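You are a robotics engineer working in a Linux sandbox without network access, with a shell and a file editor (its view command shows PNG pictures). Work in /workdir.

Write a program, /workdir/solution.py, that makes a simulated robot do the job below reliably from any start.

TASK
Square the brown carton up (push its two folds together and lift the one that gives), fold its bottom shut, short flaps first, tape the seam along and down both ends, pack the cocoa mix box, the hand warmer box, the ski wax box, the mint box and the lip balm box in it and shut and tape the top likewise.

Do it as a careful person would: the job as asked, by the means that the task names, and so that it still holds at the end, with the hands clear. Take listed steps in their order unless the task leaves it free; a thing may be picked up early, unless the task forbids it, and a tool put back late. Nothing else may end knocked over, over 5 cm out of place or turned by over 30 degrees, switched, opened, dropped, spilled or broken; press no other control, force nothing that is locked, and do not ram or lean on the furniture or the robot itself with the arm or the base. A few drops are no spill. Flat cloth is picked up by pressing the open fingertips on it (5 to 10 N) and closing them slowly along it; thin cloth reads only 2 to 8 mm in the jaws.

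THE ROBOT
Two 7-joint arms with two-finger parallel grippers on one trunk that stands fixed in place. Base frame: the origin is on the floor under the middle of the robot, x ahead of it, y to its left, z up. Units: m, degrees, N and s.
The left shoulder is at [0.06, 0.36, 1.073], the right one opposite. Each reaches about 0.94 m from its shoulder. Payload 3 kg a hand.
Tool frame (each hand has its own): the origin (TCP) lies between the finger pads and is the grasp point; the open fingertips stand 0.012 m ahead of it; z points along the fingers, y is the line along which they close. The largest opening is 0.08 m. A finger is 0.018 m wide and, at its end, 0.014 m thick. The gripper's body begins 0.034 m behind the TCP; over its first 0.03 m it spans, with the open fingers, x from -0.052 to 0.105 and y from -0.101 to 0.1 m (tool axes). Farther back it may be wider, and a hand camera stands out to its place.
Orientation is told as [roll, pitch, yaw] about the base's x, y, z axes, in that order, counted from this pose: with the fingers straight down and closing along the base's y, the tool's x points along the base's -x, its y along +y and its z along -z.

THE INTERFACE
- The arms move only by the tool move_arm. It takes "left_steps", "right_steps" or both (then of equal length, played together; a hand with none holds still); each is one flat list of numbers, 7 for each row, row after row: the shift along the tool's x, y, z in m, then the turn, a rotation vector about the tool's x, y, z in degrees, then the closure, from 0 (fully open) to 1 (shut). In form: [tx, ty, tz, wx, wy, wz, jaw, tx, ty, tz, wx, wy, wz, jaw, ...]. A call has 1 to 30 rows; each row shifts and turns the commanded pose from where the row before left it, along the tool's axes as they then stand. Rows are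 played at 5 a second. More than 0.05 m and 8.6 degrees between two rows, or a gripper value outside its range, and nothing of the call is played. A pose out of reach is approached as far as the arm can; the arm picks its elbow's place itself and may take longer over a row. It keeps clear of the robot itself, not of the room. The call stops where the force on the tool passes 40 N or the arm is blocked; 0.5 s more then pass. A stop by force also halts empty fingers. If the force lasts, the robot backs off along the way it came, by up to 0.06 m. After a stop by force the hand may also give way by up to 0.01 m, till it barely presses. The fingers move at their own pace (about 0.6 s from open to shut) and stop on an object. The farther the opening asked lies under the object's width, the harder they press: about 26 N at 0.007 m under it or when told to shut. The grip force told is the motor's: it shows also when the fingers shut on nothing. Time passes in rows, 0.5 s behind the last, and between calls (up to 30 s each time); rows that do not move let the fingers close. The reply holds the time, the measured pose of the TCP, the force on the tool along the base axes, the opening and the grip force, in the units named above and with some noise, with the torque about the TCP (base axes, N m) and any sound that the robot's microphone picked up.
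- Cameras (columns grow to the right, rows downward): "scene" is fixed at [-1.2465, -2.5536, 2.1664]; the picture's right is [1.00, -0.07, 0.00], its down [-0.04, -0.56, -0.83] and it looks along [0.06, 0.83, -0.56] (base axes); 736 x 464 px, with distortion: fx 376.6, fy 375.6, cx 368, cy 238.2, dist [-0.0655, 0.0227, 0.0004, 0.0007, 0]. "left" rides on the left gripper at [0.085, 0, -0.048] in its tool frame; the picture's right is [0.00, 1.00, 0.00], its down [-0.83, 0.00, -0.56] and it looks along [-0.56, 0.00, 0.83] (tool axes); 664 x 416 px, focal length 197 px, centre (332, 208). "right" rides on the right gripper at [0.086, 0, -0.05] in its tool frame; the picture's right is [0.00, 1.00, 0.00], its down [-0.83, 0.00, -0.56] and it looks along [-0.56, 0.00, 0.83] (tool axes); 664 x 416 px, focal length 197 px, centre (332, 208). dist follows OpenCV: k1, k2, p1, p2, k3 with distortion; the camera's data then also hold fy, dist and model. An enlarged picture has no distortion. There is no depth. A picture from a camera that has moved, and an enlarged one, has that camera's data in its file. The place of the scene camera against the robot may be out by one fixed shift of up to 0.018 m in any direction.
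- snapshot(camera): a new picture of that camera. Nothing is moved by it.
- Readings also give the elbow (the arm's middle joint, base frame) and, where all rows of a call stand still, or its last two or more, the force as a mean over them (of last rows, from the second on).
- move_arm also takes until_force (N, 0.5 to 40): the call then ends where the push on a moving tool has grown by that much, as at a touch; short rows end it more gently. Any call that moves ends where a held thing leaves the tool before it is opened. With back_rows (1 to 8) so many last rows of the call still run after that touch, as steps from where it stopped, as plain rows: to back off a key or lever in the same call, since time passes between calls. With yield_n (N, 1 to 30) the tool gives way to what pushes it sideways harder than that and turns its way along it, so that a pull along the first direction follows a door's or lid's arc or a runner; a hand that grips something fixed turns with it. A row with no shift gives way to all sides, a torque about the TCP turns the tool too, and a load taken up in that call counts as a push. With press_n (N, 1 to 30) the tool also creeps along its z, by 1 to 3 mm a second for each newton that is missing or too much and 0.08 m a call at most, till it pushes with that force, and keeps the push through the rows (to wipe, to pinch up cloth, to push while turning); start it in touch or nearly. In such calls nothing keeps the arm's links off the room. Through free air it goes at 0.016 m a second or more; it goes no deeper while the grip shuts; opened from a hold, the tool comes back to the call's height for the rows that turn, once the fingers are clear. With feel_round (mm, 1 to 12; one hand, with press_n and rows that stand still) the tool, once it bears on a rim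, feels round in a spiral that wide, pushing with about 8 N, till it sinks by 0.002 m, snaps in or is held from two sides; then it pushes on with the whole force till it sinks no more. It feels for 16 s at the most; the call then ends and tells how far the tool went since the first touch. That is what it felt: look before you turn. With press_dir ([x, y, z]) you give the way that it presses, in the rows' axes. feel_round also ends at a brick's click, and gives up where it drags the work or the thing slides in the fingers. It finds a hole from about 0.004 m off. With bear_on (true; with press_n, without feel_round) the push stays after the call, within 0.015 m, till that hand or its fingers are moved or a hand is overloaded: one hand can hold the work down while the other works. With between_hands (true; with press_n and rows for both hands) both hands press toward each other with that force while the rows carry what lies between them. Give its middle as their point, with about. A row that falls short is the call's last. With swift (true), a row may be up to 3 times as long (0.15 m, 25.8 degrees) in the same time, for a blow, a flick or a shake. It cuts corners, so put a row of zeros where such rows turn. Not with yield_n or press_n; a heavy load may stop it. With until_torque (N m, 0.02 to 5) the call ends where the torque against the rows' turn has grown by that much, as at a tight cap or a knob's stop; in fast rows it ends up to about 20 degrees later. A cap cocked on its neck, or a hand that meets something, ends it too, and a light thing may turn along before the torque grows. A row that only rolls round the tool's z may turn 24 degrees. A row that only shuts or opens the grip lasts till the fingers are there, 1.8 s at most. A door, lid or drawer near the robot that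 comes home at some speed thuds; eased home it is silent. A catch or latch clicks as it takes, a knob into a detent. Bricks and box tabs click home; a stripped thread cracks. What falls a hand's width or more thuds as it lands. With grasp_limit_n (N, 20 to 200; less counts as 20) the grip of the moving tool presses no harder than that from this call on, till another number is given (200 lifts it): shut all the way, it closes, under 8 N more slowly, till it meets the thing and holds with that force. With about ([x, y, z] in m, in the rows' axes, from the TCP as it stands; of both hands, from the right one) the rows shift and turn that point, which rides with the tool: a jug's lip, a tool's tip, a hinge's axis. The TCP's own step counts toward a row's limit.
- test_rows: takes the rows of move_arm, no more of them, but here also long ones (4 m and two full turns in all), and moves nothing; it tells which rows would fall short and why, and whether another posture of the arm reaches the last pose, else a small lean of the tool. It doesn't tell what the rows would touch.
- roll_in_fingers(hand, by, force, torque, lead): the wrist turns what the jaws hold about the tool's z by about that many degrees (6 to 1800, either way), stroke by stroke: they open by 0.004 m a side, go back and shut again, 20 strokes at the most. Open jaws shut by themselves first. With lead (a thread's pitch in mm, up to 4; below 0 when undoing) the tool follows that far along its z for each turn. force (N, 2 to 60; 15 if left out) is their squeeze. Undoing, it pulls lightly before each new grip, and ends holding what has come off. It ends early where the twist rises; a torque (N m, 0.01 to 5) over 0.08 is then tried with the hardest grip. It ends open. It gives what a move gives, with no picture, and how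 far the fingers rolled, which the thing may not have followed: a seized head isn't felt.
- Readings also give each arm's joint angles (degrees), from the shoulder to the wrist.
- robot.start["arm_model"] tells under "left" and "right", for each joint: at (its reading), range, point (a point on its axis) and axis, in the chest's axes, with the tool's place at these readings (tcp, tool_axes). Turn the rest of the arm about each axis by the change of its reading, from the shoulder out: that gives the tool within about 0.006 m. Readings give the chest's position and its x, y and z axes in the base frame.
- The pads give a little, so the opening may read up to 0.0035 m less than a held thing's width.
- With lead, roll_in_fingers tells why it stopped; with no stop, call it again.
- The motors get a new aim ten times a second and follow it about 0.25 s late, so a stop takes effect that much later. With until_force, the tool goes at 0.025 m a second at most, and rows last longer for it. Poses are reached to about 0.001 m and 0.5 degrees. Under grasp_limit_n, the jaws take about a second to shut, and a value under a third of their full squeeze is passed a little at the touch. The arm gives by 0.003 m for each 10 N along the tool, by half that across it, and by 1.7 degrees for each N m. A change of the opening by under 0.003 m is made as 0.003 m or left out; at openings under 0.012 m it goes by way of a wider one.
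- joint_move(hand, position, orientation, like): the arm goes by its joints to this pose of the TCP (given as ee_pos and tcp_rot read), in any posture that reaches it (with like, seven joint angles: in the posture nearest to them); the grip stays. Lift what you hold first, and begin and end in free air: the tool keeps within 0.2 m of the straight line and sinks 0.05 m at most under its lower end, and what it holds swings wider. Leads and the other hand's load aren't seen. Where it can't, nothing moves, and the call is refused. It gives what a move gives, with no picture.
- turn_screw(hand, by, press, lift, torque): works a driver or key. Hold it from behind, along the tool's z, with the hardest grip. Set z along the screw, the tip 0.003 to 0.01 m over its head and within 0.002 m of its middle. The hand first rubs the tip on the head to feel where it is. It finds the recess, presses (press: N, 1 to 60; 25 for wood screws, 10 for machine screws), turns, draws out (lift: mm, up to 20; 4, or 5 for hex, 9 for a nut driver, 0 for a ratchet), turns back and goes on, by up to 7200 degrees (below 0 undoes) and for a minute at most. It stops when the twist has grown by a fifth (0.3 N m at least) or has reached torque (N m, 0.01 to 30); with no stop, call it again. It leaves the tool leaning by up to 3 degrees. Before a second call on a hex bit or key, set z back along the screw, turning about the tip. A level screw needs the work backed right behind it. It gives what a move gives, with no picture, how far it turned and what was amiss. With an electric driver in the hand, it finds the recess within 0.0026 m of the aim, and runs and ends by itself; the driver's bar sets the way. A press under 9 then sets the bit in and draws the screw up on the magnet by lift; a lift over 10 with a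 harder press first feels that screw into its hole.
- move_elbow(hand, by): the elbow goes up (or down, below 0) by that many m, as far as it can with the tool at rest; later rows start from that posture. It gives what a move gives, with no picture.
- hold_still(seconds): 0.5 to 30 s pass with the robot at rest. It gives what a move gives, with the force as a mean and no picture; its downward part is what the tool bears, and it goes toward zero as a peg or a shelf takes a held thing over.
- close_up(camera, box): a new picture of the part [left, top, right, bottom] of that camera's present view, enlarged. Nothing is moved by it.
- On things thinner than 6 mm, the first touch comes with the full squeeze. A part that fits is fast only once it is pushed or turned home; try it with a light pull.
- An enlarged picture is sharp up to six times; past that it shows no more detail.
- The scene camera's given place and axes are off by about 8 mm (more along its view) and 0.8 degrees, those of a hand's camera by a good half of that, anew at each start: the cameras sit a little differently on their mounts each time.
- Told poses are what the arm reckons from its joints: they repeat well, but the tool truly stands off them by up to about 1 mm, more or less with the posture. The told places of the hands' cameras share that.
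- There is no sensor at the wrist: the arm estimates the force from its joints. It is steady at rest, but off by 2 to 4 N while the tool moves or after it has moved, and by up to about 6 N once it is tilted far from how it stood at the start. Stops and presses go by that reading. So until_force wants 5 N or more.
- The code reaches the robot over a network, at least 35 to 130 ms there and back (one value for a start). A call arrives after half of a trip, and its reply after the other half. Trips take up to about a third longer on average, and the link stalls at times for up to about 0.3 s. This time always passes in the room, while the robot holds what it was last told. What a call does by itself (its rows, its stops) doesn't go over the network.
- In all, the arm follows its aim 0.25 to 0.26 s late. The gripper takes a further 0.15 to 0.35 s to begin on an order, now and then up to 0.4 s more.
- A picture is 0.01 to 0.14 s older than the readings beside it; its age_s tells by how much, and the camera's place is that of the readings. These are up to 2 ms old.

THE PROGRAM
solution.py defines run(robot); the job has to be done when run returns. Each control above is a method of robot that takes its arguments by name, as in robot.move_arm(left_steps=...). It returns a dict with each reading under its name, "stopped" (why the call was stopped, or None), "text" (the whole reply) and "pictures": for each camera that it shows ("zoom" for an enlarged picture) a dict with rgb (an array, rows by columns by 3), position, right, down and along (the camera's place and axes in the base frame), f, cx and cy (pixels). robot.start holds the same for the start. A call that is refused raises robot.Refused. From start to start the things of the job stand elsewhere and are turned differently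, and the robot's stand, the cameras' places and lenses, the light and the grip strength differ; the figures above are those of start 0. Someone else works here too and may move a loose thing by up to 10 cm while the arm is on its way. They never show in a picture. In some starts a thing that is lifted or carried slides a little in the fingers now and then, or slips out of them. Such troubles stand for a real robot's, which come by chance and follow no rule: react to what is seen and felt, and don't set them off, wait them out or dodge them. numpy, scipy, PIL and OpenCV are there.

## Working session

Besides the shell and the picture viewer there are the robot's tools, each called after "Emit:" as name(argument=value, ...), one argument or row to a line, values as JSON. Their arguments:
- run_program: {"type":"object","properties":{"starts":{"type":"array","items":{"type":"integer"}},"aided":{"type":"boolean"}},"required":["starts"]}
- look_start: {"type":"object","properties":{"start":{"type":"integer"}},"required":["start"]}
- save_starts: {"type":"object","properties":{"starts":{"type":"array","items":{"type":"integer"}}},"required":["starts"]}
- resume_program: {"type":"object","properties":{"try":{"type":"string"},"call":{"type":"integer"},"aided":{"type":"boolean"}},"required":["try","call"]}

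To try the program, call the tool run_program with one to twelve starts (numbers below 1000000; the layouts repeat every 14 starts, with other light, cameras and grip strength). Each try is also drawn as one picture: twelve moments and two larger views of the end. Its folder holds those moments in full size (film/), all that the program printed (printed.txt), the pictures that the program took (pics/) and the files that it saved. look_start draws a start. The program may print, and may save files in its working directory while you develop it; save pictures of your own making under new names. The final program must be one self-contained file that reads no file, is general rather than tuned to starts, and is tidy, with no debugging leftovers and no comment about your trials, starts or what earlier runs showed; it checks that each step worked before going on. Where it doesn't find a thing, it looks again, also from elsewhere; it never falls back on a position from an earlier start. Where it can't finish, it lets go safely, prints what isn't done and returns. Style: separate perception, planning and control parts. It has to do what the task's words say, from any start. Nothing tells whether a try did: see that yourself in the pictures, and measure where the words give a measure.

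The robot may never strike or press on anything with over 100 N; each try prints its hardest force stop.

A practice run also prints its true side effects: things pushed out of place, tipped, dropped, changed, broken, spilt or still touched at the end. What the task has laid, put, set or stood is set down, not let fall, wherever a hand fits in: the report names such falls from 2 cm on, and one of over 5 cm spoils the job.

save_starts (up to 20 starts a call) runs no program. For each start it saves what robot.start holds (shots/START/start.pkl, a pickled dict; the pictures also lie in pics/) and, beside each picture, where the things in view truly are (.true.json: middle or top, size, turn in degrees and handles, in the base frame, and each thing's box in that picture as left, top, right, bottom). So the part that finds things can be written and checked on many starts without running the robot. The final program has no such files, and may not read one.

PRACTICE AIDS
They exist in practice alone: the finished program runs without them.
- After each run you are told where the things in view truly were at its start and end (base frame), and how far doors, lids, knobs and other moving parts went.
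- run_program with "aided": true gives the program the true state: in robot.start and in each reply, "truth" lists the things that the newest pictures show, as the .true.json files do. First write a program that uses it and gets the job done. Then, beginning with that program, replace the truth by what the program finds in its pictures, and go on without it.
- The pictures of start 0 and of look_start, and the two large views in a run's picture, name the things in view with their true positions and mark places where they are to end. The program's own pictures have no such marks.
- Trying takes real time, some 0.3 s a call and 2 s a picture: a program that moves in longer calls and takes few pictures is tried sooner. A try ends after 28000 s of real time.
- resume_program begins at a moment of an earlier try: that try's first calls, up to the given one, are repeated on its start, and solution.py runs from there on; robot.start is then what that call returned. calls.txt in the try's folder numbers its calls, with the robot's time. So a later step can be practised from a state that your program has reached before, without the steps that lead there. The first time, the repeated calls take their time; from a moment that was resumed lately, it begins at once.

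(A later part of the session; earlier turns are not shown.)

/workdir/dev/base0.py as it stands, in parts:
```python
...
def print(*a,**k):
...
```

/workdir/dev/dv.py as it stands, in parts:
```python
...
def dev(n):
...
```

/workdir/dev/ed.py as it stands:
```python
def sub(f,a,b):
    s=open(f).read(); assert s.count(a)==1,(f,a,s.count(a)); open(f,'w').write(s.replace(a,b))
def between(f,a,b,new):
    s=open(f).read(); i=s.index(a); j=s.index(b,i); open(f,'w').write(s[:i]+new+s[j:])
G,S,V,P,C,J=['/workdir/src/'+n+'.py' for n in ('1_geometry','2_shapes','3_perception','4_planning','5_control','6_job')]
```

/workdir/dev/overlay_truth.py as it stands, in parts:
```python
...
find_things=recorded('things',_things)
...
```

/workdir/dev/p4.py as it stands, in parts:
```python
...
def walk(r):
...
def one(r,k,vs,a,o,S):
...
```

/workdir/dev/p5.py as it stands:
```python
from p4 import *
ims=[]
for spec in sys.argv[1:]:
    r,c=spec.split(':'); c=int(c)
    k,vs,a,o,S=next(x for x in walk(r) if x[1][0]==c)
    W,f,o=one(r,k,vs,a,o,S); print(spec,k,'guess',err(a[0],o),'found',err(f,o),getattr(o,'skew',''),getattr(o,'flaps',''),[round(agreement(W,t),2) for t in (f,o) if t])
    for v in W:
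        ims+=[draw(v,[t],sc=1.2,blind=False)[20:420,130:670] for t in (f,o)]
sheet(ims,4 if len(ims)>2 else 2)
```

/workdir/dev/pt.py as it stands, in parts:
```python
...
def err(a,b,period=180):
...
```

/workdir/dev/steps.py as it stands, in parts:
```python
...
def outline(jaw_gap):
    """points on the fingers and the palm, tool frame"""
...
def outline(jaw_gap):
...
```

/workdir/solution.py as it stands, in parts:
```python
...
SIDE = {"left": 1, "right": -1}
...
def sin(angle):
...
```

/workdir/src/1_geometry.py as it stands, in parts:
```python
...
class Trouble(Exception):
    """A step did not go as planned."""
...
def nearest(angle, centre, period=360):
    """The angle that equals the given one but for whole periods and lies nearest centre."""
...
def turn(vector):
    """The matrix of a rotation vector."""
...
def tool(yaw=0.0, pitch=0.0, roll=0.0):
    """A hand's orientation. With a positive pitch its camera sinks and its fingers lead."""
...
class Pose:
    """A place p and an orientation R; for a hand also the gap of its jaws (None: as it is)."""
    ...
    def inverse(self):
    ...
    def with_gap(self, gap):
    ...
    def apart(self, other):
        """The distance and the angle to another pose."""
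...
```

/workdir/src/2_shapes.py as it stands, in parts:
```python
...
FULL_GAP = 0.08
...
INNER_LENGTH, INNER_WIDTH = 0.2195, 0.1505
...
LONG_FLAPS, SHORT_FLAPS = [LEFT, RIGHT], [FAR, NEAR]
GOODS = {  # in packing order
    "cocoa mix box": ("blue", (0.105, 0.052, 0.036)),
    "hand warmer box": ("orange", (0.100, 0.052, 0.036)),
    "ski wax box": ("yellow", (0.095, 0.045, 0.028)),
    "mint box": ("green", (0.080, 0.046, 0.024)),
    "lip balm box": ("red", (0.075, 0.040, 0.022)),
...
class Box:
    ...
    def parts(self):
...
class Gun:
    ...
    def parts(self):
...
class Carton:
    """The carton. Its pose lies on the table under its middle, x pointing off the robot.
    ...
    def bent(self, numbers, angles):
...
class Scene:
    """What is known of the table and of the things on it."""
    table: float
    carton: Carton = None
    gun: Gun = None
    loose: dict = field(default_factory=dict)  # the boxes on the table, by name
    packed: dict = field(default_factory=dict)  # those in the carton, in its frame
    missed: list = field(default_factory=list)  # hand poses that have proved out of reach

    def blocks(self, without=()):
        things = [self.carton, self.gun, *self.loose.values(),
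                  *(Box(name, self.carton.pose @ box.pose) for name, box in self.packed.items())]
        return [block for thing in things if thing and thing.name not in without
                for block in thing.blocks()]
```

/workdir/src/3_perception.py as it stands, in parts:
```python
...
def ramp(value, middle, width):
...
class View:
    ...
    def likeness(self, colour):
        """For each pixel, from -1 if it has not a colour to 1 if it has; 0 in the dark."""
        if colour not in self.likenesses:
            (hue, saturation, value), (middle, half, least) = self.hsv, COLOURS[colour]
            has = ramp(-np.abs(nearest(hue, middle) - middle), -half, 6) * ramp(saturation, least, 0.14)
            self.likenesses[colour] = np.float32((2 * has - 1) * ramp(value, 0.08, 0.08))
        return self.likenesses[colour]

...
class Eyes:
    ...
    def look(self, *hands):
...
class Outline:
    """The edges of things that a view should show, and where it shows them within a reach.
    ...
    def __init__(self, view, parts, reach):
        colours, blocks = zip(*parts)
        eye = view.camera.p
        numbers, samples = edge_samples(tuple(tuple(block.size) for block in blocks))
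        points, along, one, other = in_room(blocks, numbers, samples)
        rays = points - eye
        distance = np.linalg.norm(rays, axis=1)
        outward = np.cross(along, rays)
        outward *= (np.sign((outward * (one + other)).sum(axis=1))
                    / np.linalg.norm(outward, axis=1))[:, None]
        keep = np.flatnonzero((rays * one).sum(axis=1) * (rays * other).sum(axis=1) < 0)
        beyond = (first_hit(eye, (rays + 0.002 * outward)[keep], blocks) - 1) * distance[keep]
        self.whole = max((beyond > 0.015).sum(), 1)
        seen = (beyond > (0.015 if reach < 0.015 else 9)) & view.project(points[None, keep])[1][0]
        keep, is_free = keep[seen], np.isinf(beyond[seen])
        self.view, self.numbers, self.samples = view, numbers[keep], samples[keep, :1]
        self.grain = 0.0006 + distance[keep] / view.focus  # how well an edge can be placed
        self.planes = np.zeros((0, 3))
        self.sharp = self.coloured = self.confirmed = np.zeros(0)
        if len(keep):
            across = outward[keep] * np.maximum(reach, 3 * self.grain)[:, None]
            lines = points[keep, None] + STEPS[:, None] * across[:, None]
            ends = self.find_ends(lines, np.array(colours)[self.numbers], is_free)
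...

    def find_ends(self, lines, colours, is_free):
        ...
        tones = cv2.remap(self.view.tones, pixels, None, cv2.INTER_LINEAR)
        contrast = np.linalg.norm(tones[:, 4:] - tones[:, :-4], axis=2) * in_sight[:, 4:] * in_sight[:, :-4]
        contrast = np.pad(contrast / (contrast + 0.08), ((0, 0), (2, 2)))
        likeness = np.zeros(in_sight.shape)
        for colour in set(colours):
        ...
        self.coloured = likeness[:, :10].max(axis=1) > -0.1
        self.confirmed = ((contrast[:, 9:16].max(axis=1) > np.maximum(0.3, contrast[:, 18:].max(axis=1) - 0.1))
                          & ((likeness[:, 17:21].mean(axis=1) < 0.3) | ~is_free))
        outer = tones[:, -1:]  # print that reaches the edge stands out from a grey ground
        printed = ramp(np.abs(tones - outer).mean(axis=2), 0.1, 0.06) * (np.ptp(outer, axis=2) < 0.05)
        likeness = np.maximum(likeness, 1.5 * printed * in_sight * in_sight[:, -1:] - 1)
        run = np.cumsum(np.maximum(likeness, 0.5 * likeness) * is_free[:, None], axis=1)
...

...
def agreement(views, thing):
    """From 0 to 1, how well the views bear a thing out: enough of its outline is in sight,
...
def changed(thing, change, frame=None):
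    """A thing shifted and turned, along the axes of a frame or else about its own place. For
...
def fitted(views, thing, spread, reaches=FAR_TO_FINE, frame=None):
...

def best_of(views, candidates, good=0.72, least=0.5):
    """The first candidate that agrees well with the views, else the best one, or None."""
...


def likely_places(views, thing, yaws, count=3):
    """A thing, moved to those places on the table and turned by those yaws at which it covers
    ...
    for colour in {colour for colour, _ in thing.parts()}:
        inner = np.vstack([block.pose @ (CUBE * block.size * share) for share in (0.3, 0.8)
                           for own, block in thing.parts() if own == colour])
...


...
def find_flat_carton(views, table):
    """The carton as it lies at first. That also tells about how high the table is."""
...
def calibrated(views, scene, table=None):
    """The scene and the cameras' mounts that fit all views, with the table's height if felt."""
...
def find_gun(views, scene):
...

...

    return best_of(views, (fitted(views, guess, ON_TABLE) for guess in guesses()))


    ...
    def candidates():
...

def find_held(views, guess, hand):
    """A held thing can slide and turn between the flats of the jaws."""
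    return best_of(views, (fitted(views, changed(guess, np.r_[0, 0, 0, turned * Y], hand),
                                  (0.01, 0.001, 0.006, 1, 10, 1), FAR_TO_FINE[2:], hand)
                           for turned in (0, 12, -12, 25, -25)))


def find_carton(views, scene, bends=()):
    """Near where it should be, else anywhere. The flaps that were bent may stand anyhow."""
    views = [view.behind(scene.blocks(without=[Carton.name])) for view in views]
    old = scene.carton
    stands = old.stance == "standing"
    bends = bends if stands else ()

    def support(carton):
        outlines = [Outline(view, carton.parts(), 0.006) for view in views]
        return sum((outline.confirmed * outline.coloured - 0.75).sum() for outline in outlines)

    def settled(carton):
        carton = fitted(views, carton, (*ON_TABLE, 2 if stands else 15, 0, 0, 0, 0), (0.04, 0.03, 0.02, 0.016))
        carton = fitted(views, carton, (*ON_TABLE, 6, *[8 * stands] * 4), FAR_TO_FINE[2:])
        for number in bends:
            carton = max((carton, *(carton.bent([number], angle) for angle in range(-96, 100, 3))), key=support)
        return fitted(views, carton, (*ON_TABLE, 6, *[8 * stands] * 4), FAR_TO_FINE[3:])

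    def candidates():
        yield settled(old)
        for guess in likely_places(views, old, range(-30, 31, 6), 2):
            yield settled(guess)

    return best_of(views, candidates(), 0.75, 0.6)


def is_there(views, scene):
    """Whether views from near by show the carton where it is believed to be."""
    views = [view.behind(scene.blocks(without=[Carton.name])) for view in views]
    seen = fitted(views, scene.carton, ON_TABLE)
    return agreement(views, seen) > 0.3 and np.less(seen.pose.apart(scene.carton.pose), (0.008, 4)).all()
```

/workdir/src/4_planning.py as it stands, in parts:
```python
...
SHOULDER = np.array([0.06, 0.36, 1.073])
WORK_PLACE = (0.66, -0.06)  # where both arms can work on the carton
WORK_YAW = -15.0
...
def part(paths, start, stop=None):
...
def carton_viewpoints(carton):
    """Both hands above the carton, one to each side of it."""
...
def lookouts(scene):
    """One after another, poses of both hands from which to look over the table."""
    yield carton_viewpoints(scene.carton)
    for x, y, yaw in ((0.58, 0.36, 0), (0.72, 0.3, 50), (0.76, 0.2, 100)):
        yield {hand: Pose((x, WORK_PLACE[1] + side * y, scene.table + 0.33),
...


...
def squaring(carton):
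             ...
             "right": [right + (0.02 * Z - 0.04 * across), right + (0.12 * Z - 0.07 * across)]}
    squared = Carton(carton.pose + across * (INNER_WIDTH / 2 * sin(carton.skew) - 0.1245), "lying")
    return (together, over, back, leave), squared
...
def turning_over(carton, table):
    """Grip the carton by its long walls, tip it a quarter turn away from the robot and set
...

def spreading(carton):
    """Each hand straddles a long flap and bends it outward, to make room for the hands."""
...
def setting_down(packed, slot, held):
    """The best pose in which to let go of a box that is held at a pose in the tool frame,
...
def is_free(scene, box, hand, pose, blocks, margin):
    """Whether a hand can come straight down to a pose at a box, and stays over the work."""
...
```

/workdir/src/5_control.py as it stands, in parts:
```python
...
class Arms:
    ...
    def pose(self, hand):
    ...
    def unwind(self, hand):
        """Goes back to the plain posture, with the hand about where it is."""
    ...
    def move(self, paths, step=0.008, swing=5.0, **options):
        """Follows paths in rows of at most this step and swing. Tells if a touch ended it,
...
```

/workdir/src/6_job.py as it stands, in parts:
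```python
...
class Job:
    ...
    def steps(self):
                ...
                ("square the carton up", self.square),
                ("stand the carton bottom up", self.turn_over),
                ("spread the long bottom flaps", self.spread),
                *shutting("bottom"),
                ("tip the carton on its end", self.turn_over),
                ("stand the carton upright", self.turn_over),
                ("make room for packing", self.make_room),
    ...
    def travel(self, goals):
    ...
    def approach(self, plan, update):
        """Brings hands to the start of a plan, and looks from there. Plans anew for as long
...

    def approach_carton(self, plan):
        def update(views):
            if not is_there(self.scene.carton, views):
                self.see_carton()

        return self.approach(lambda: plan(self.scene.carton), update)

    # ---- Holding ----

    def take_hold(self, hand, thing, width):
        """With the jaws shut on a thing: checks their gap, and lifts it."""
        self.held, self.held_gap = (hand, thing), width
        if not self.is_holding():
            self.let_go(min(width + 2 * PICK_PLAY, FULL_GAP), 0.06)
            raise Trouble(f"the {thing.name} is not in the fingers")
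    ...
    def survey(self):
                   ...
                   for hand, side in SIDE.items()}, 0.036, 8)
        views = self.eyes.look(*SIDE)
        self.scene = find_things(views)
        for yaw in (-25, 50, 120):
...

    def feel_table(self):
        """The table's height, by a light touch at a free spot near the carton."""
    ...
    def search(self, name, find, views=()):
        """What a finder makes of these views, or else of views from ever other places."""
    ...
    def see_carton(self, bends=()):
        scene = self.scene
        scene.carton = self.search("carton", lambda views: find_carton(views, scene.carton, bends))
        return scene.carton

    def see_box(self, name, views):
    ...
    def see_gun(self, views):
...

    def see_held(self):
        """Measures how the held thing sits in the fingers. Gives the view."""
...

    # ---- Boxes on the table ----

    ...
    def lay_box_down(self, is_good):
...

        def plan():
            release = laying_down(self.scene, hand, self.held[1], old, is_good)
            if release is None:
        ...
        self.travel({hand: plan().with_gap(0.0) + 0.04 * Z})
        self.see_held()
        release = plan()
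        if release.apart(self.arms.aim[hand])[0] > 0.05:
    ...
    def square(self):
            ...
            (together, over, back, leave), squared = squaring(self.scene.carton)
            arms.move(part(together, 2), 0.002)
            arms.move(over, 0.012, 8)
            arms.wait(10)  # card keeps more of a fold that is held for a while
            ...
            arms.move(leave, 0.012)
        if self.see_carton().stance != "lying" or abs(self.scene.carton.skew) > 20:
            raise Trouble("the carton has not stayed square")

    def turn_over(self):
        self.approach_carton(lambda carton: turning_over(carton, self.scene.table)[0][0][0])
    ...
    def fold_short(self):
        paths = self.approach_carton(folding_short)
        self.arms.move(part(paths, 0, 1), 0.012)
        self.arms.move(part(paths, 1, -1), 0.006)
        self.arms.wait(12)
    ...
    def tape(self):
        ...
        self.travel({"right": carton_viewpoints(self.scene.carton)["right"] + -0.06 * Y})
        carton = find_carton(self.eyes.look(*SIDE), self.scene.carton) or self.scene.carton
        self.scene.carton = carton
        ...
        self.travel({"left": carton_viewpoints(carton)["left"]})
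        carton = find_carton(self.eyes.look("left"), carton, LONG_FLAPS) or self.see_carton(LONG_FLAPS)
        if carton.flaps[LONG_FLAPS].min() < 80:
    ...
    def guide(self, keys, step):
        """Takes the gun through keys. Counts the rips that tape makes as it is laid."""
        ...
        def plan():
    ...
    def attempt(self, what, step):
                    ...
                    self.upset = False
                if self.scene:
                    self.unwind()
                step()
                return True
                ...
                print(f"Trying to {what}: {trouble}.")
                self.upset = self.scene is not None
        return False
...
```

View /workdir/v/a.png

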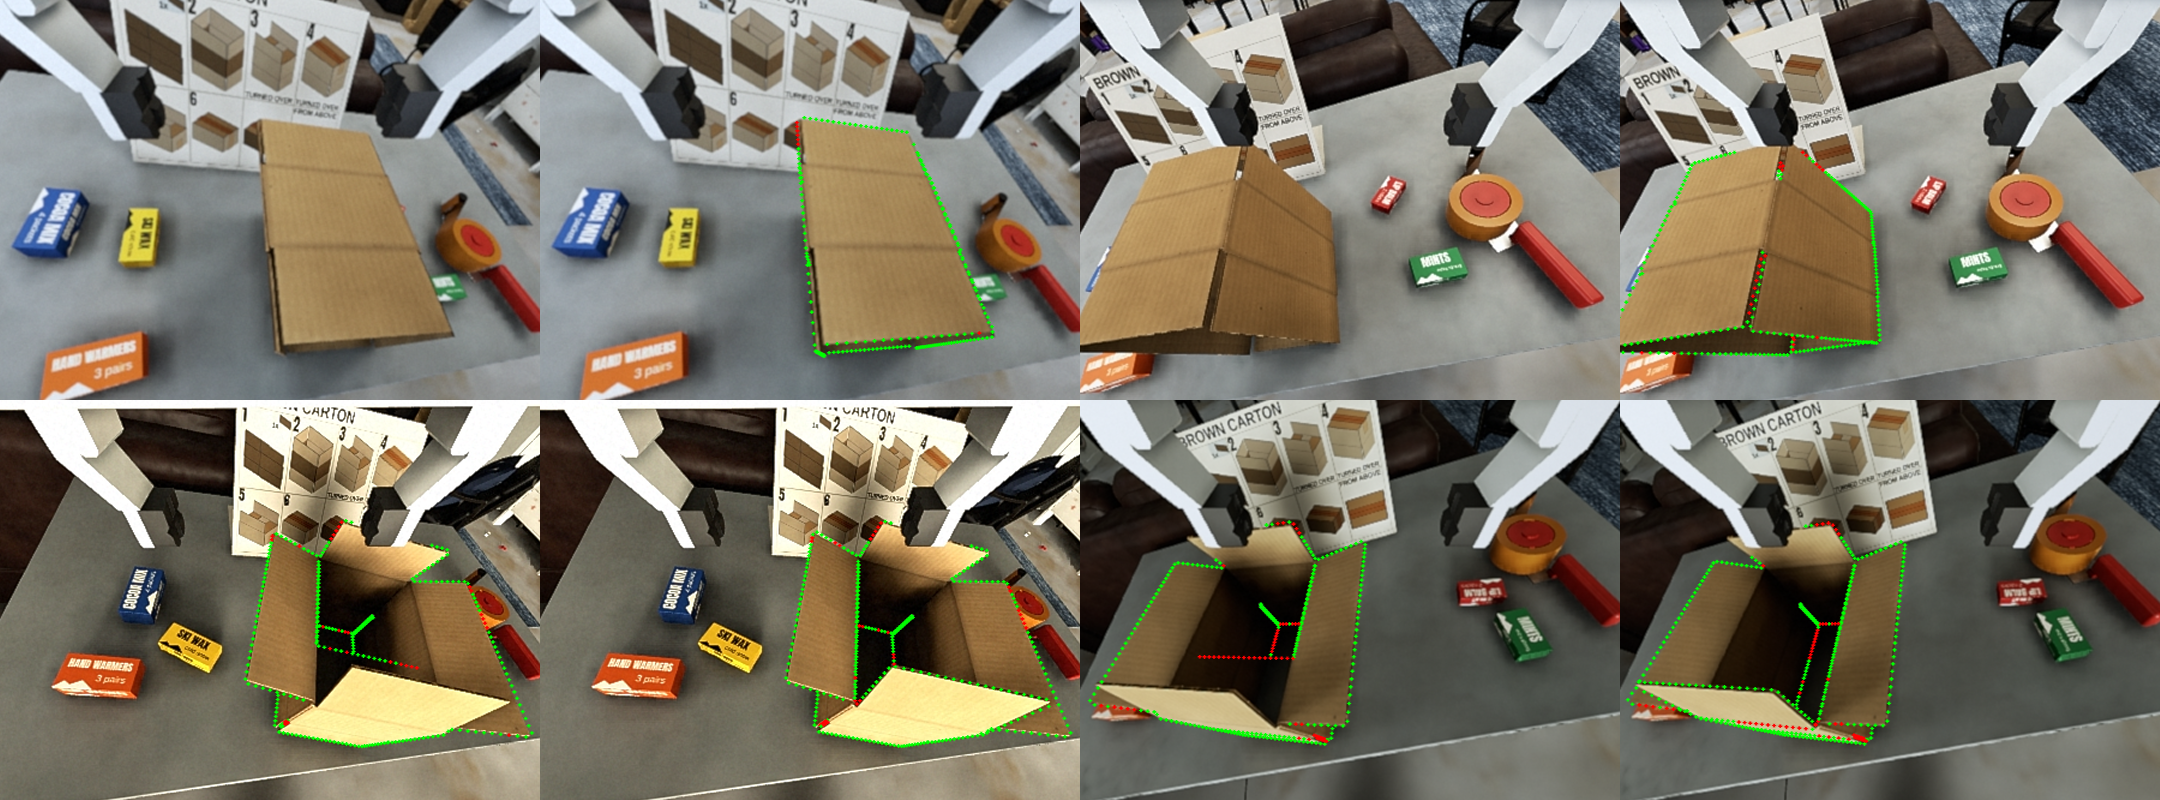

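```bash
cd /workdir/dev && python3 - <<'E'
from ed import *
sub(V,'''        contrast = np.linalg.norm(tones[:, 4:] - tones[:, :-4], axis=2) * in_sight[:, 4:] * in_sight[:, :-4]
''','''        change = tones[:, 4:] - tones[:, :-4]  # card on card differs in red, tape on card does not
        contrast = np.where(is_free[:, None], np.linalg.norm(change, axis=2), 1.3 * np.abs(change[..., 0]))
        contrast *= in_sight[:, 4:] * in_sight[:, :-4]
''')
sub(V,"ramp(saturation, least, 0.14)","ramp(saturation, least * np.minimum(1, 1.7 - value), 0.14)")
sub(V,"self.view, self.numbers, self.samples = view, numbers[keep], samples[keep, :1]","self.view, self.numbers, self.samples = view, numbers[keep], samples[keep, :1]\n        self.is_free = is_free")
sub(V,"return sum((outline.confirmed * outline.coloured - 0.75).sum() for outline in outlines)",
"return sum(np.where(o.confirmed * o.coloured, 1, np.where(o.is_free, -2.5, -0.7)).sum() for o in outlines)")
sub(V,'''        yield settled(old)
        for guess in likely_places(views, old, range(-30, 31, 6), 2):
            yield settled(guess)
''','''        yield settled(old)
        for shape in (replace(old, skew=old.skew + more) for more in ((0,) if stands else (0, -12, 12))):
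            for guess in likely_places(views, shape, range(-30, 31, 6), 1):
                for shift in (0 * X, X, -X, Y, -Y):
                    yield settled(replace(guess, pose=guess.pose + 0.025 * shift))
''')
E
python3 p4.py carton 3 2>&1; cat > p6.py <<'E'
# perturbed guesses
from p4 import *
rng=np.random.default_rng(int(sys.argv[3]) if len(sys.argv)>3 else 0); kind=sys.argv[1]; amp=float(sys.argv[2]); bad=n=0; T=[]
for r in RUNS:
    for k,vs,a,o,S in walk(r):
        if k!=kind or (r=='51_6' and vs[0]>404) or o is None: continue
        h=rng.uniform(0,360); ch=np.r_[amp*rng.uniform(0.3,1)*(turn(h*Z)@X),0,0,rng.uniform(-1,1)*amp*200]
        if k=='carton': S=replace(S,carton=changed(a[0],ch))
        if k=='gun': S=replace(S,gun=changed(a[0],ch))
        if k=='box': S.loose[a[0].name]=changed(a[0],ch)
        t0=time.time(); W,f,o=one(r,k,vs,a,o,S); T.append(time.time()-t0); n+=1
        if f is None or np.linalg.norm(f.pose.p-o.pose.p)>0.005 or abs(nearest(f.pose.yaw-o.pose.yaw,0,180))>5 or (k=='carton' and np.abs(f.flaps-o.flaps)[:4].max()>15):
            bad+=1; print(r,vs,o.name[:8],ch.round(3)[[0,1,5]],err(f,o),f and round(agreement(W,f),2),round(agreement(W,o),2))
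print(bad,n,np.mean(T).round(1),np.max(T).round(1))
E
python3 p6.py carton 0.1
```

```text
50_0 10 median [0.86 0.22 1.68 0.09 0.88 0.61] min ag 0.82
51_6 14 median [0.73 0.05 1.69 0.12 0.92 1.02] min ag 0.83
51_9 14 median [0.91 0.08 2.61 0.41 0.9  1.07] min ag 0.8
51_1 7 median [0.49 0.13 1.94 0.28 0.83 1.96] min ag 0.81
  51_3 carton [436, 437] carton standing 0.7,0.1,0.0 yaw-0.3 skew-0.1 fl[-3, -4, -12, -7] ang0 ag0.88 1.9s
51_3 17 median [0.82 0.18 3.99 0.17 0.87 1.08] min ag 0.81
51_6 [89, 90] carton [-0.092  0.008 17.362] NONE None 0.85
51_9 [114, 115] carton [-0.067  0.001 11.431] -11.5,2.8,0.0 yaw0.0 skew9.3 fl[0, 0, -15, 16] 0.61 0.82
51_1 [104, 105] carton [-0.034  0.05  18.642] NONE None 0.85
51_1 [129, 130] carton [  0.035  -0.03  -15.018] NONE None 0.83
51_3 [93, 94] carton [ -0.078   0.052 -18.277] NONE None 0.89
5 62 1.9 10.2
```

```bash
cd /workdir/dev && python3 - <<'E'
from ed import *
sub(V,"(0.04, 0.03, 0.02, 0.016))","(0.045, 0.035, 0.03, 0.025, 0.02, 0.016))")
sub(V,"best_of(views, candidates(), 0.75, 0.6)","best_of(views, candidates(), 0.78, 0.66)")
sub(V,'''                for shift in (0 * X, X, -X, Y, -Y):
                    yield settled(replace(guess, pose=guess.pose + 0.025 * shift))
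''','''                for shift, yaw in product((0 * X, X, -X, Y, -Y), (0, 10, -10)):
                    yield settled(changed(guess, np.r_[0.025 * shift, yaw * Z]))
''')
sub(V,"for share in (0.3, 0.8)","for share in (0.4, 0.9)")
E
python3 p6.py carton 0.1; python3 p4.py box,gun,held 3
```

```text
51_6 [89, 90] carton [-0.092  0.008 17.362] NONE None 0.85
1 62 1.9 18.1
  50_0 held [135] tape gun  NONE ang0 ag0.00 0.1s
  50_0 held [170] tape gun  NONE ang0 ag0.00 0.1s
  50_0 gun [175] tape gun  2.3,3.3,0.1 yaw0.6 ang1 ag0.79 0.1s
50_0 17 median [0.88 0.32 0.   0.   0.95 0.05] min ag 0
  51_6 held [138] tape gun  22.0,71.9,9.5 yaw-64.6 ang25 ag0.66 0.1s
  51_6 held [174] tape gun  -15.8,-2.5,-75.5 yaw0.4 ang26 ag0.57 0.1s
  51_6 held [255] hand war  -0.0,-0.1,-3.0 yaw0.0 ang0 ag0.84 0.0s
  51_6 held [272] ski wax   -0.9,-0.3,-2.9 yaw-0.1 ang2 ag0.94 0.0s
  51_6 box [278] ski wax   -2.2,-0.6,-4.8 yaw-1.0 ang2 ag0.95 0.0s
  51_6 box [312] lip balm  1.5,0.1,3.7 yaw0.1 ang2 ag0.92 0.0s
  51_6 held [361] tape gun  25.2,73.4,10.4 yaw-65.0 ang26 ag0.62 0.1s
  51_6 held [396] tape gun  -12.5,-1.3,-74.8 yaw0.3 ang25 ag0.57 0.1s
51_6 31 median [1.39 0.54 0.   0.   0.94 0.05] min ag 0.57
  51_9 held [46] ski wax   -0.7,0.2,3.3 yaw-0.1 ang7 ag0.87 0.0s
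  51_9 gun [142] tape gun  1.7,4.3,-0.7 yaw0.7 ang1 ag0.81 0.1s
  51_9 held [152] tape gun  25.1,70.6,17.7 yaw-67.9 ang25 ag0.72 0.1s
  51_9 held [186] tape gun  -19.1,-1.9,-76.0 yaw0.3 ang26 ag0.61 0.1s
  51_9 gun [191] tape gun  2.0,2.3,-0.7 yaw0.3 ang0 ag0.79 0.1s
51_9 43 median [1.31 0.5  0.   0.   0.96 0.09] min ag 0.61
  51_1 held [33] lip balm  -6.3,5.7,4.2 yaw0.2 ang3 ag0.71 0.1s
  51_1 held [47] ski wax   0.8,2.4,-1.8 yaw-0.0 ang0 ag0.95 0.0s
  51_1 box [143, 144] ski wax   -1.8,-2.6,-0.4 yaw1.7 ang2 ag0.85 0.1s
51_1 35 median [1.66 0.78 0.   0.   0.95 0.08] min ag 0.71
  51_3 gun [121] tape gun  2.9,1.4,0.0 yaw0.1 ang0 ag0.80 0.1s
  51_3 held [131] tape gun  24.8,71.5,18.1 yaw-60.1 ang25 ag0.71 0.1s
  51_3 held [169] tape gun  -13.0,-1.4,-79.0 yaw-0.1 ang26 ag0.66 0.1s
  51_3 gun [174] tape gun  2.5,2.3,0.0 yaw0.3 ang0 ag0.80 0.1s
  51_3 box [189, 190] mint box  -2.0,2.4,0.0 yaw1.3 ang1 ag0.96 0.1s
  51_3 gun [206] tape gun  2.6,2.3,0.0 yaw0.3 ang0 ag0.80 0.1s
  51_3 held [216] tape gun  23.3,75.4,16.2 yaw-62.1 ang26 ag0.68 0.1s
  51_3 held [250] tape gun  -10.5,-0.7,-73.1 yaw-0.4 ang24 ag0.70 0.1s
  51_3 gun [255] tape gun  2.7,2.5,0.0 yaw0.4 ang0 ag0.78 0.1s
  51_3 box [270, 271] mint box  -1.7,3.1,0.0 yaw1.4 ang1 ag0.96 0.1s
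  51_3 gun [287] tape gun  2.6,2.7,0.0 yaw0.3 ang0 ag0.79 0.1s
  51_3 held [297] tape gun  22.2,68.9,15.0 yaw-59.3 ang25 ag0.71 0.1s
  51_3 held [332] tape gun  -12.7,-0.1,-77.1 yaw-0.0 ang25 ag0.70 0.1s
  51_3 gun [337] tape gun  2.2,2.6,0.0 yaw0.6 ang1 ag0.80 0.1s
  51_3 gun [369] tape gun  2.5,2.9,0.0 yaw0.5 ang1 ag0.79 0.1s
  51_3 held [379] tape gun  22.6,73.6,12.6 yaw-59.9 ang26 ag0.80 0.1s
  51_3 held [418] tape gun  -9.5,-1.5,-80.5 yaw-0.5 ang26 ag0.74 0.1s
  51_3 box [438, 439] mint box  -1.6,2.7,0.0 yaw1.7 ang2 ag0.96 0.1s
51_3 46 median [1.96 0.49 0.   0.   0.94 0.09] min ag 0.66
57_2 9 median [0.88 0.19 0.   0.   0.95 0.04] min ag 0.9
```

```bash
cd /workdir/dev && for r in 55_3 57_3 57_9 57_1 57_2; do python3 - $r <<'E'
import sys
from pv import *
r=sys.argv[1]; D=dev(r); H={s['call']:s['hand'] for s in D['shots']}
print(r,[(k,v[0][1],H[v[0][1]][0]) for k,v,a,o,t in D['cases'] if k in('held','gun') and a[0][0]=='Gun'])
E
done; python3 p5.py 51_3:121 51_3:174 51_1:33 51_9:46 | cut -c1-200
```

```text
55_3 [('gun', 121, 'r'), ('gun', 127, 'r'), ('held', 130, 'r'), ('held', 134, 'r'), ('held', 159, 'r'), ('held', 187, 'r'), ('held', 197, 'r'), ('held', 200, 'r'), ('gun', 205, 'r'), ('gun', 213, 'l'), ('gun', 224, 'r'), ('gun', 230, 'r'), ('held', 233, 'r'), ('held', 237, 'r'), ('held', 262, 'r'), ('held', 290, 'r'), ('held', 300, 'r'), ('held', 303, 'r'), ('gun', 308, 'r'), ('gun', 316, 'l'), ('gun', 327, 'r'), ('gun', 333, 'r'), ('held', 336, 'r'), ('held', 340, 'r'), ('held', 346, 'r'), ('gun', 351, 'r'), ('gun', 355, 'l'), ('gun', 366, 'r'), ('gun', 379, 'l')]
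57_3 [('gun', 31, 'l'), ('gun', 130, 'l'), ('gun', 133, 'l'), ('gun', 133, 'l'), ('gun', 156, 'l'), ('gun', 159, 'l'), ('gun', 159, 'l'), ('gun', 182, 'l'), ('gun', 185, 'l'), ('gun', 185, 'l'), ('gun', 208, 'l'), ('gun', 211, 'l'), ('gun', 211, 'l')]
57_9 [('gun', 39, 'l'), ('gun', 55, 'l'), ('gun', 155, 'l'), ('gun', 158, 'l'), ('gun', 158, 'l'), ('gun', 181, 'l'), ('gun', 184, 'l'), ('gun', 184, 'l'), ('gun', 207, 'l'), ('gun', 210, 'l'), ('gun', 210, 'l'), ('gun', 233, 'l'), ('gun', 236, 'l'), ('gun', 236, 'l')]
57_1 [('gun', 138, 'l'), ('gun', 141, 'l'), ('gun', 141, 'l'), ('gun', 164, 'l'), ('gun', 167, 'l'), ('gun', 167, 'l'), ('gun', 190, 'l'), ('gun', 193, 'l'), ('gun', 193, 'l'), ('gun', 193, 'l'), ('gun', 219, 'l'), ('gun', 222, 'l'), ('gun', 222, 'l'), ('gun', 222, 'l')]
57_2 []
51_3:121 gun guess 0.0,0.0,0.0 yaw0.0 found 2.9,1.4,0.0 yaw0.1   [np.float64(0.8), np.float64(0.81)]
51_3:174 gun guess 2.0,1.0,0.0 yaw0.0 found 2.5,2.3,0.0 yaw0.3   [np.float64(0.8), np.float64(0.78)]
51_1:33 held guess -6.0,-5.4,0.4 yaw0.0 found -6.3,5.7,4.2 yaw0.2   [np.float64(0.71), np.float64(0.71)]
51_9:46 held guess -1.0,0.2,0.6 yaw0.0 found -0.7,0.2,3.3 yaw-0.1   [np.float64(0.87), np.float64(0.95)]
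```

View /workdir/v/a.png

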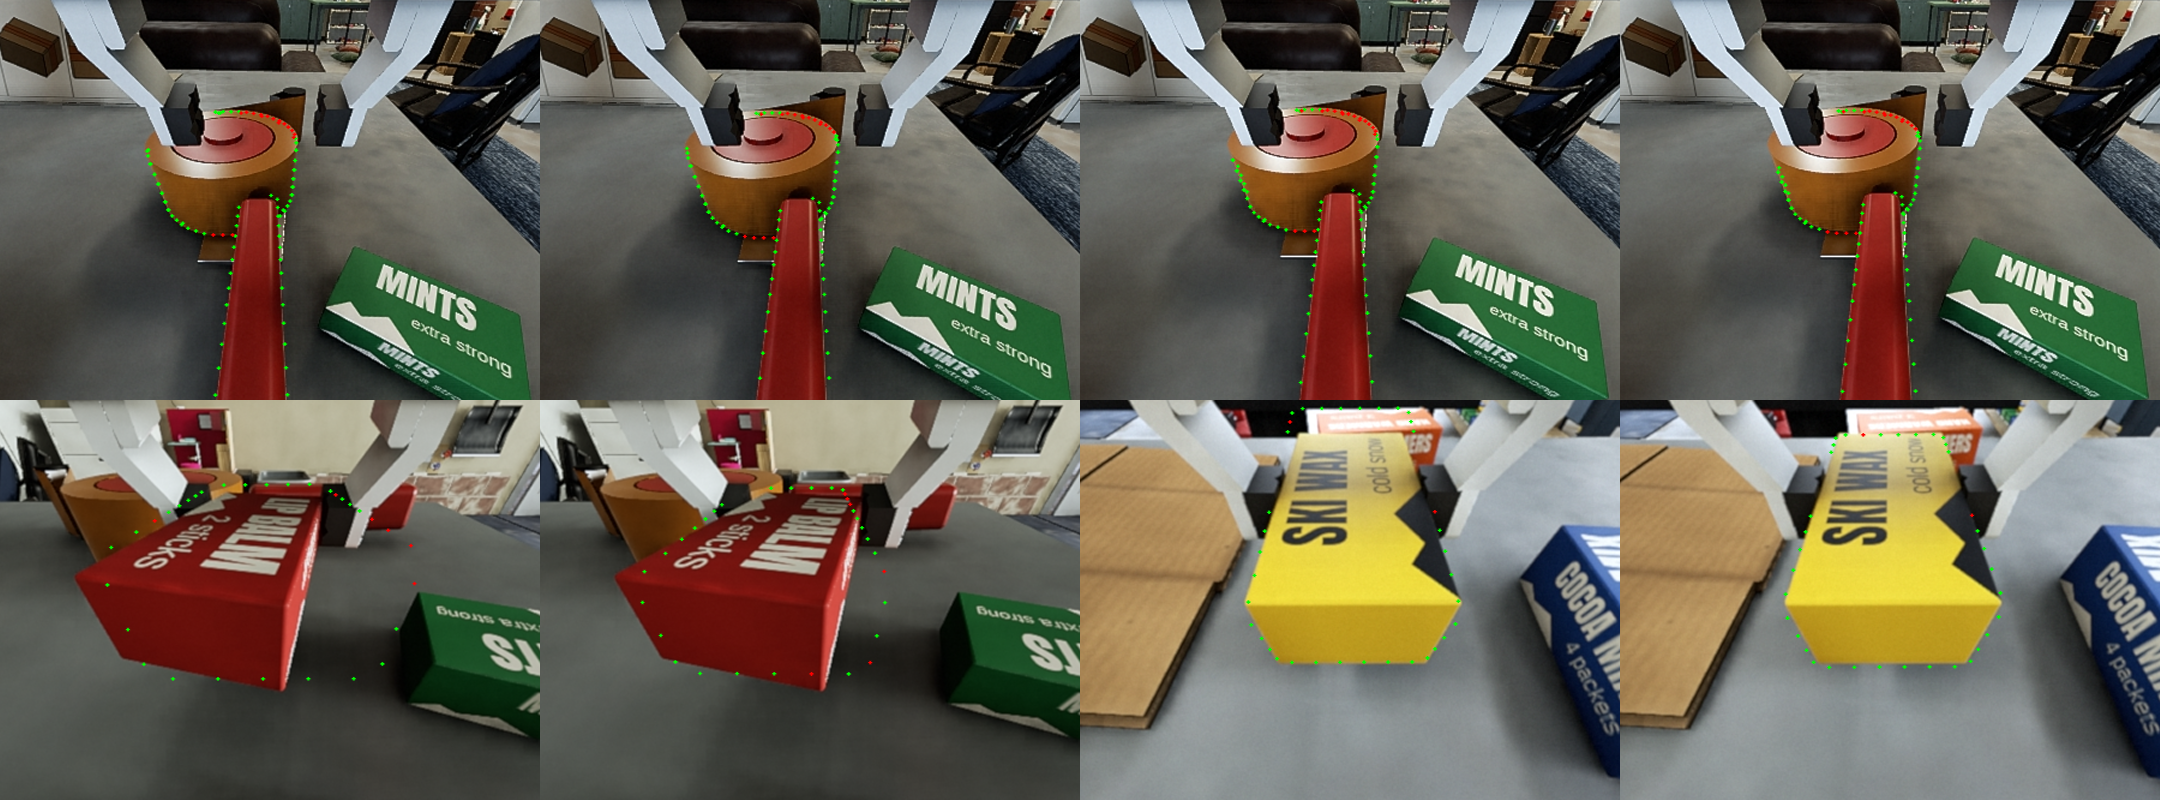

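```bash
cd /workdir/dev && python3 - <<'E'
from ed import *
sub(V,'''        printed = ramp(np.abs(tones - outer).mean(axis=2), 0.1, 0.06) * (np.ptp(outer, axis=2) < 0.05)
''','''        is_grey = np.ptp(tones, axis=2) < 0.08
        printed = ramp(np.abs(tones - outer).mean(axis=2), 0.1, 0.06) * is_grey * is_grey[:, -1:]
''')
sub(V,"np.maximum(0.3, contrast[:, 18:].max(axis=1) - 0.1)","np.maximum(0.3 + 0.15 * is_free, contrast[:, 18:].max(axis=1) - 0.1)")
between(V,'def find_held','def find_carton','''def find_held(views, guess, hand):
    """A held thing can slide and turn between the flats of the jaws, and a box be askew."""
    spread = (0.01, 0.001, 0.006, 1, 10, 1) if isinstance(guess, Gun) else (0.01, 0.003, 0.006, 4, 10, 6)
    turns = [0 * Y, 12 * Y, -12 * Y, 25 * Y, -25 * Y, 15 * Z, -15 * Z]
    return best_of(views, (fitted(views, changed(guess, np.r_[0, 0, 0, turned], hand), spread, reaches, hand)
                           for turned in turns for reaches in (FAR_TO_FINE[3:], FAR_TO_FINE[1:])))


''')
sub(V,"def best_of(views, candidates, good=0.72, least=0.5):","def best_of(views, candidates, good=0.88, least=0.62):")
sub(V,"return best_of(views, (fitted(views, guess, ON_TABLE) for guess in guesses()))","return best_of(views, (fitted(views, guess, ON_TABLE) for guess in guesses()), 0.72)")
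between(V,'''    old = scene.carton
    stands''','def is_there','''
    def support(carton):
        outlines = [Outline(view, carton.parts(), 0.006) for view in views]
        return sum(np.where(o.confirmed * o.coloured, 1, np.where(o.is_free, -2.5, -0.7)).sum() for o in outlines)

    def settled(carton):
        stands = carton.stance == "standing"
        spread = (*ON_TABLE, 6, *[8 * stands] * 4)
        carton = fitted(views, carton, (*ON_TABLE, 2 if stands else 15, 0, 0, 0, 0),
                        (0.045, 0.035, 0.03, 0.025, 0.02, 0.016))
        carton = fitted(views, carton, spread, FAR_TO_FINE[2:])
        for number in bends if stands else ():
            carton = max((carton, *(carton.bent([number], angle) for angle in range(-96, 100, 3))), key=support)
        return fitted(views, carton, spread, FAR_TO_FINE[3:])

    def candidates():
        shapes = [scene.carton, *scene.instead]
        yield from map(settled, shapes)
        guesses = [guess for shape in shapes for guess in likely_places(views, shape, range(-30, 31, 6), 1)]
        for shift, yaw, guess in product((0 * X, X, -X, Y, -Y), (0, 10, -10), guesses):
            yield settled(changed(guess, np.r_[0.025 * shift, yaw * Z]))

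    return best_of(views, islice(candidates(), 24), 0.78, 0.66)


''')
sub(S,'''    missed: list''','''    instead: list = field(default_factory=list)  # other shapes that the carton may be in
    missed: list''')
# planning
sub(P,'''    squared = Carton(carton.pose + across * (INNER_WIDTH / 2 * sin(carton.skew) - 0.1245), "lying")''',
'''    squared = Carton(carton.pose + across * (INNER_WIDTH / 2 * sin(carton.skew) - 0.092), "lying", -15)''')
sub(P,'''    yield carton_viewpoints(scene.carton)
''','''    if scene.carton:
        yield carton_viewpoints(scene.carton)
''')
sub(P,'''WORK_PLACE = (''','''USUAL_TABLE = 0.75  # a table's height, until it has been measured
WORK_PLACE = (''')
# job
between(J,'''        views = self.eyes.look(*SIDE)
        self.scene = find_things(views)''','    def feel_table','''        self.scene, self.eyes.mounts = Scene(USUAL_TABLE), {hand: Pose() for hand in SIDE}
        views = self.eyes.look(*SIDE)
        carton = self.search("carton", lambda views: find_flat_carton(views, USUAL_TABLE), views)
        self.scene = Scene(carton.pose.p[2], carton)
        for yaw in (-25, 50, 120):
            self.travel({hand: carton.pose @ Pose((0, 0.16 * side, 0.26), tool(-side * yaw, 10), FULL_GAP)
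                         for hand, side in SIDE.items()})
            views += self.eyes.look(*SIDE)
        self.scene, self.eyes.mounts = calibrated(views, self.scene)
        self.see_gun(views)
        for name in GOODS:
            self.see_box(name, views)
        self.scene, self.eyes.mounts = calibrated(views, self.scene, self.feel_table())

''')
sub(J,'''        scene.carton = self.search("carton", lambda views: find_carton(views, scene.carton, bends))
''','''        scene.carton = self.search("carton", lambda views: find_carton(views, scene, bends))
        scene.instead = []
''')
sub(J,'''    def approach_carton(self, plan):
        def update(views):
            if not is_there(self.scene.carton, views):
                self.see_carton()

        return self.approach(lambda: plan(self.scene.carton), update)
''','''    def approach_carton(self, plan):
        """The plan is for the carton as seen last. If it is not there, it is looked for."""
        is_sure = False

        def update(views):
            nonlocal is_sure
            if self.held:
                self.see_held(views)
            if not (is_sure or is_there(views, self.scene)):
                before = self.scene.carton
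                is_sure = is_same_place(self.see_carton(), before)

        return self.approach(lambda: plan(self.scene.carton), update)
''')
sub(V,'''    return agreement(views, seen) > 0.3 and np.less(seen.pose.apart(scene.carton.pose), (0.008, 4)).all()
''','''    return agreement(views, seen) > 0.35 and is_same_place(seen, scene.carton)


def is_same_place(thing, other):
    return np.less(thing.pose.apart(other.pose), (0.008, 4)).all()
''')
between(J,'    def see_held(self):','    # ---- Boxes on the table','''    def see_held(self, views):
        """Measures how the held thing sits in the fingers."""
        hand, thing = self.held
        pose = self.arms.pose(hand)
        seen = find_held(views, replace(thing, pose=pose @ thing.pose), pose)
        if seen is None:
            raise Trouble(f"the {thing.name} is not seen in the hand")
        self.held = hand, replace(seen, pose=pose.inverse() @ seen.pose)

''')
sub(J,'''        self.see_held()
        release = plan()''','''        self.see_held(self.eyes.look(hand))
        release = plan()''')
sub(J,'''        self.see_held()
        self.guide(keys, 0.012)''','''        self.see_held(self.eyes.look("left"))  # the handle blinds the right hand's camera
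        self.guide(keys, 0.012)''')
between(J,'''        def plan():
            release = setting_down''','''        arms.move(part(paths, 0, 1), 0.012)
        arms.move(part(paths, 1), 0.004)''','''        def plan(carton):
            release = setting_down(scene.packed, slot, self.held[1])[0]
            if release is None:
                raise Trouble(f"the {name} cannot be lowered into the carton as it is held")
            release = carton.pose @ release.with_gap(0.0)
            return {hand: [release + 0.14 * Z, release + 0.03 * Z, release]}

        paths = self.approach_carton(plan)
''')
sub(J,"find_carton(self.eyes.look(*SIDE), self.scene.carton) or self.scene.carton","find_carton(self.eyes.look(*SIDE), self.scene) or self.scene.carton")
sub(J,'''find_carton(self.eyes.look("left"), carton, LONG_FLAPS)''','''find_carton(self.eyes.look("left"), self.scene, LONG_FLAPS)''')
sub(J,'''            arms.move(part(together, 2), 0.002)
''','''            self.scene.instead = [replace(self.scene.carton, skew=skew) for skew in (80, 60)] + [squared]
            arms.move(part(together, 2), 0.002)
''')
sub(J,"abs(self.scene.carton.skew) > 20","abs(self.scene.carton.skew) > 25")
between(J,'    def turn_over(self):','    def spread','''    def turn_over(self, stance):
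        scene = self.scene
        if scene.carton.stance != stance:
            self.approach_carton(lambda carton: turning_over(carton, scene.table)[0][0][0])
            stages, result = turning_over(scene.carton, scene.table)
            scene.instead = [result]
            for paths, step in stages[1:]:
                self.arms.move(paths, step)
            scene.carton, scene.instead = result, [scene.carton]
        if self.see_carton().stance != stance:
            raise Trouble("the carton has not turned over")

''')
sub(J,'''("stand the carton bottom up", self.turn_over)''','''("stand the carton bottom up", lambda: self.turn_over("standing"))''')
sub(J,'''("tip the carton on its end", self.turn_over)''','''("tip the carton on its end", lambda: self.turn_over("lying"))''')
sub(J,'''("stand the carton upright", self.turn_over)''','''("stand the carton upright", lambda: self.turn_over("standing"))''')
sub(J,"self.upset = self.scene is not None","self.upset = step != self.survey")
sub(J,'''                if self.scene:
                    self.unwind()
''','''                if step != self.survey:
                    self.unwind()
''')
E
python3 p4.py box,held 3 | grep -v "tape gun"; python3 p4.py there 4; python3 p6.py box 0.1;  python3 p6.py gun 0.1
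```

```text
50_0 15 median [0.84 0.37 0.   0.   0.95 0.06] min ag 0
  51_6 held [255] hand war  -1.7,0.3,0.1 yaw0.9 ang6 ag0.89 0.1s
  51_6 held [272] ski wax   -0.9,-0.2,-3.1 yaw-0.6 ang2 ag0.94 0.0s
  51_6 box [278] ski wax   -2.2,-0.7,-4.8 yaw-0.8 ang2 ag0.95 0.0s
  51_6 held [306] lip balm  -0.9,0.8,5.8 yaw-1.1 ang17 ag0.89 0.1s
  51_6 box [312] lip balm  0.8,0.0,3.0 yaw-0.4 ang3 ag0.92 0.1s
51_6 27 median [1.46 0.47 0.   0.   0.95 0.06] min ag 0
  51_9 held [33] cocoa mi  0.8,1.3,0.7 yaw-3.8 ang4 ag0.92 0.0s
51_9 37 median [1.33 0.58 0.   0.   0.96 0.1 ] min ag 0
  51_1 held [33] lip balm  -0.1,-0.4,0.4 yaw-11.8 ang15 ag0.91 0.1s
  51_1 held [47] ski wax   0.7,2.7,-1.9 yaw0.2 ang1 ag0.94 0.1s
  51_1 box [119, 120] ski wax   -11.3,-3.2,19.1 yaw-0.3 ang3 ag0.96 0.8s
  51_1 box [131, 132] ski wax   -9.7,-3.5,19.3 yaw-0.1 ang5 ag0.96 0.9s
  51_1 box [155, 156] ski wax   -9.4,-3.6,18.3 yaw-0.4 ang4 ag0.96 0.8s
51_1 31 median [1.48 1.22 0.   0.   0.95 0.09] min ag 0.87
  51_3 box [189, 190] mint box  -2.0,2.5,0.0 yaw1.3 ang1 ag0.96 0.1s
  51_3 box [270, 271] mint box  -1.7,3.0,0.0 yaw1.4 ang1 ag0.94 0.1s
  51_3 box [438, 439] mint box  -1.6,2.8,0.0 yaw1.7 ang2 ag0.96 0.1s
51_3 34 median [1.72 0.44 0.   0.   0.95 0.1 ] min ag 0
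57_2 9 median [0.98 0.23 0.   0.   0.95 0.04] min ag 0.89
50_0 11 median [0.84 0.13 0.   0.   0.87 0.12] min ag 0.8
51_6 17 median [0.89 0.11 0.   0.   0.86 0.07] min ag 0.62
51_9 9 median [0.78 0.13 0.   0.   0.88 0.11] min ag 0.81
51_1 4 median [0.89 0.19 0.   0.   0.84 0.12] min ag 0.78
51_3 9 median [1.24 0.25 0.   0.   0.84 0.08] min ag 0.7
57_2 1 median [0.87 0.01 0.   0.   0.99 0.12] min ag 0.99
51_6 [245] cocoa mi [-0.021  0.035 -1.986] 2.1,0.3,-7.4 yaw-1.1 0.91 0.96
51_6 [261] hand war [ -0.036   0.025 -16.37 ] 13.1,3.0,-11.4 yaw-12.0 0.79 0.96
51_6 [278] ski wax  [ 0.03   0.091 -5.396] -6.0,-1.3,-3.5 yaw-0.6 0.89 0.93
51_6 [296] mint box [-0.09   0.035 -0.004] -15.0,-3.0,-7.4 yaw-13.0 0.92 0.89
51_6 [312] lip balm [ 0.059 -0.02  10.309] 27.1,-288.7,23.9 yaw20.0 0.91 0.94
51_1 [119, 120] cocoa mi [  0.029   0.071 -12.196] -289.1,-970.4,88.3 yaw6.3 0.86 0.96
51_1 [119, 120] hand war [-0.064 -0.034 18.497] NONE None 0.73
51_1 [119, 120] ski wax  [0.058 0.029 9.764] -11.3,-3.2,19.1 yaw-0.3 0.96 0.81
51_1 [131, 132] hand war [  0.009  -0.094 -14.904] NONE None 0.8
51_1 [131, 132] ski wax  [ 0.031  0.016 14.754] -9.7,-3.5,19.3 yaw-0.1 0.96 0.77
51_1 [143, 144] hand war [  0.059   0.039 -12.111] NONE None 0.79
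51_1 [155, 156] cocoa mi [ -0.053  -0.078 -17.389] -249.4,-975.4,91.7 yaw-74.2 0.82 0.96
51_1 [155, 156] hand war [ 0.029 -0.049 -6.978] NONE None 0.8
51_1 [155, 156] ski wax  [ 0.085 -0.003 -0.579] -9.4,-3.6,18.3 yaw-0.4 0.96 0.79
51_3 [189, 190] cocoa mi [-0.025 -0.084 19.273] -337.3,-826.5,75.9 yaw-14.0 0.67 0.95
51_3 [189, 190] lip balm [-0.015 -0.048 10.706] NONE None 0.52
51_3 [270, 271] lip balm [  0.056  -0.043 -18.391] NONE None 0.53
51_3 [352, 353] cocoa mi [-0.017 -0.068 13.038] -327.8,-897.7,47.6 yaw16.7 0.68 0.95
51_3 [352, 353] lip balm [ 0.056  0.058 -8.797] NONE None 0.53
51_3 [438, 439] cocoa mi [0.033 0.084 2.577] -334.3,-825.5,75.6 yaw-17.0 0.67 0.95
20 117 0.3 1.4
0 28 0.9 2.7
```

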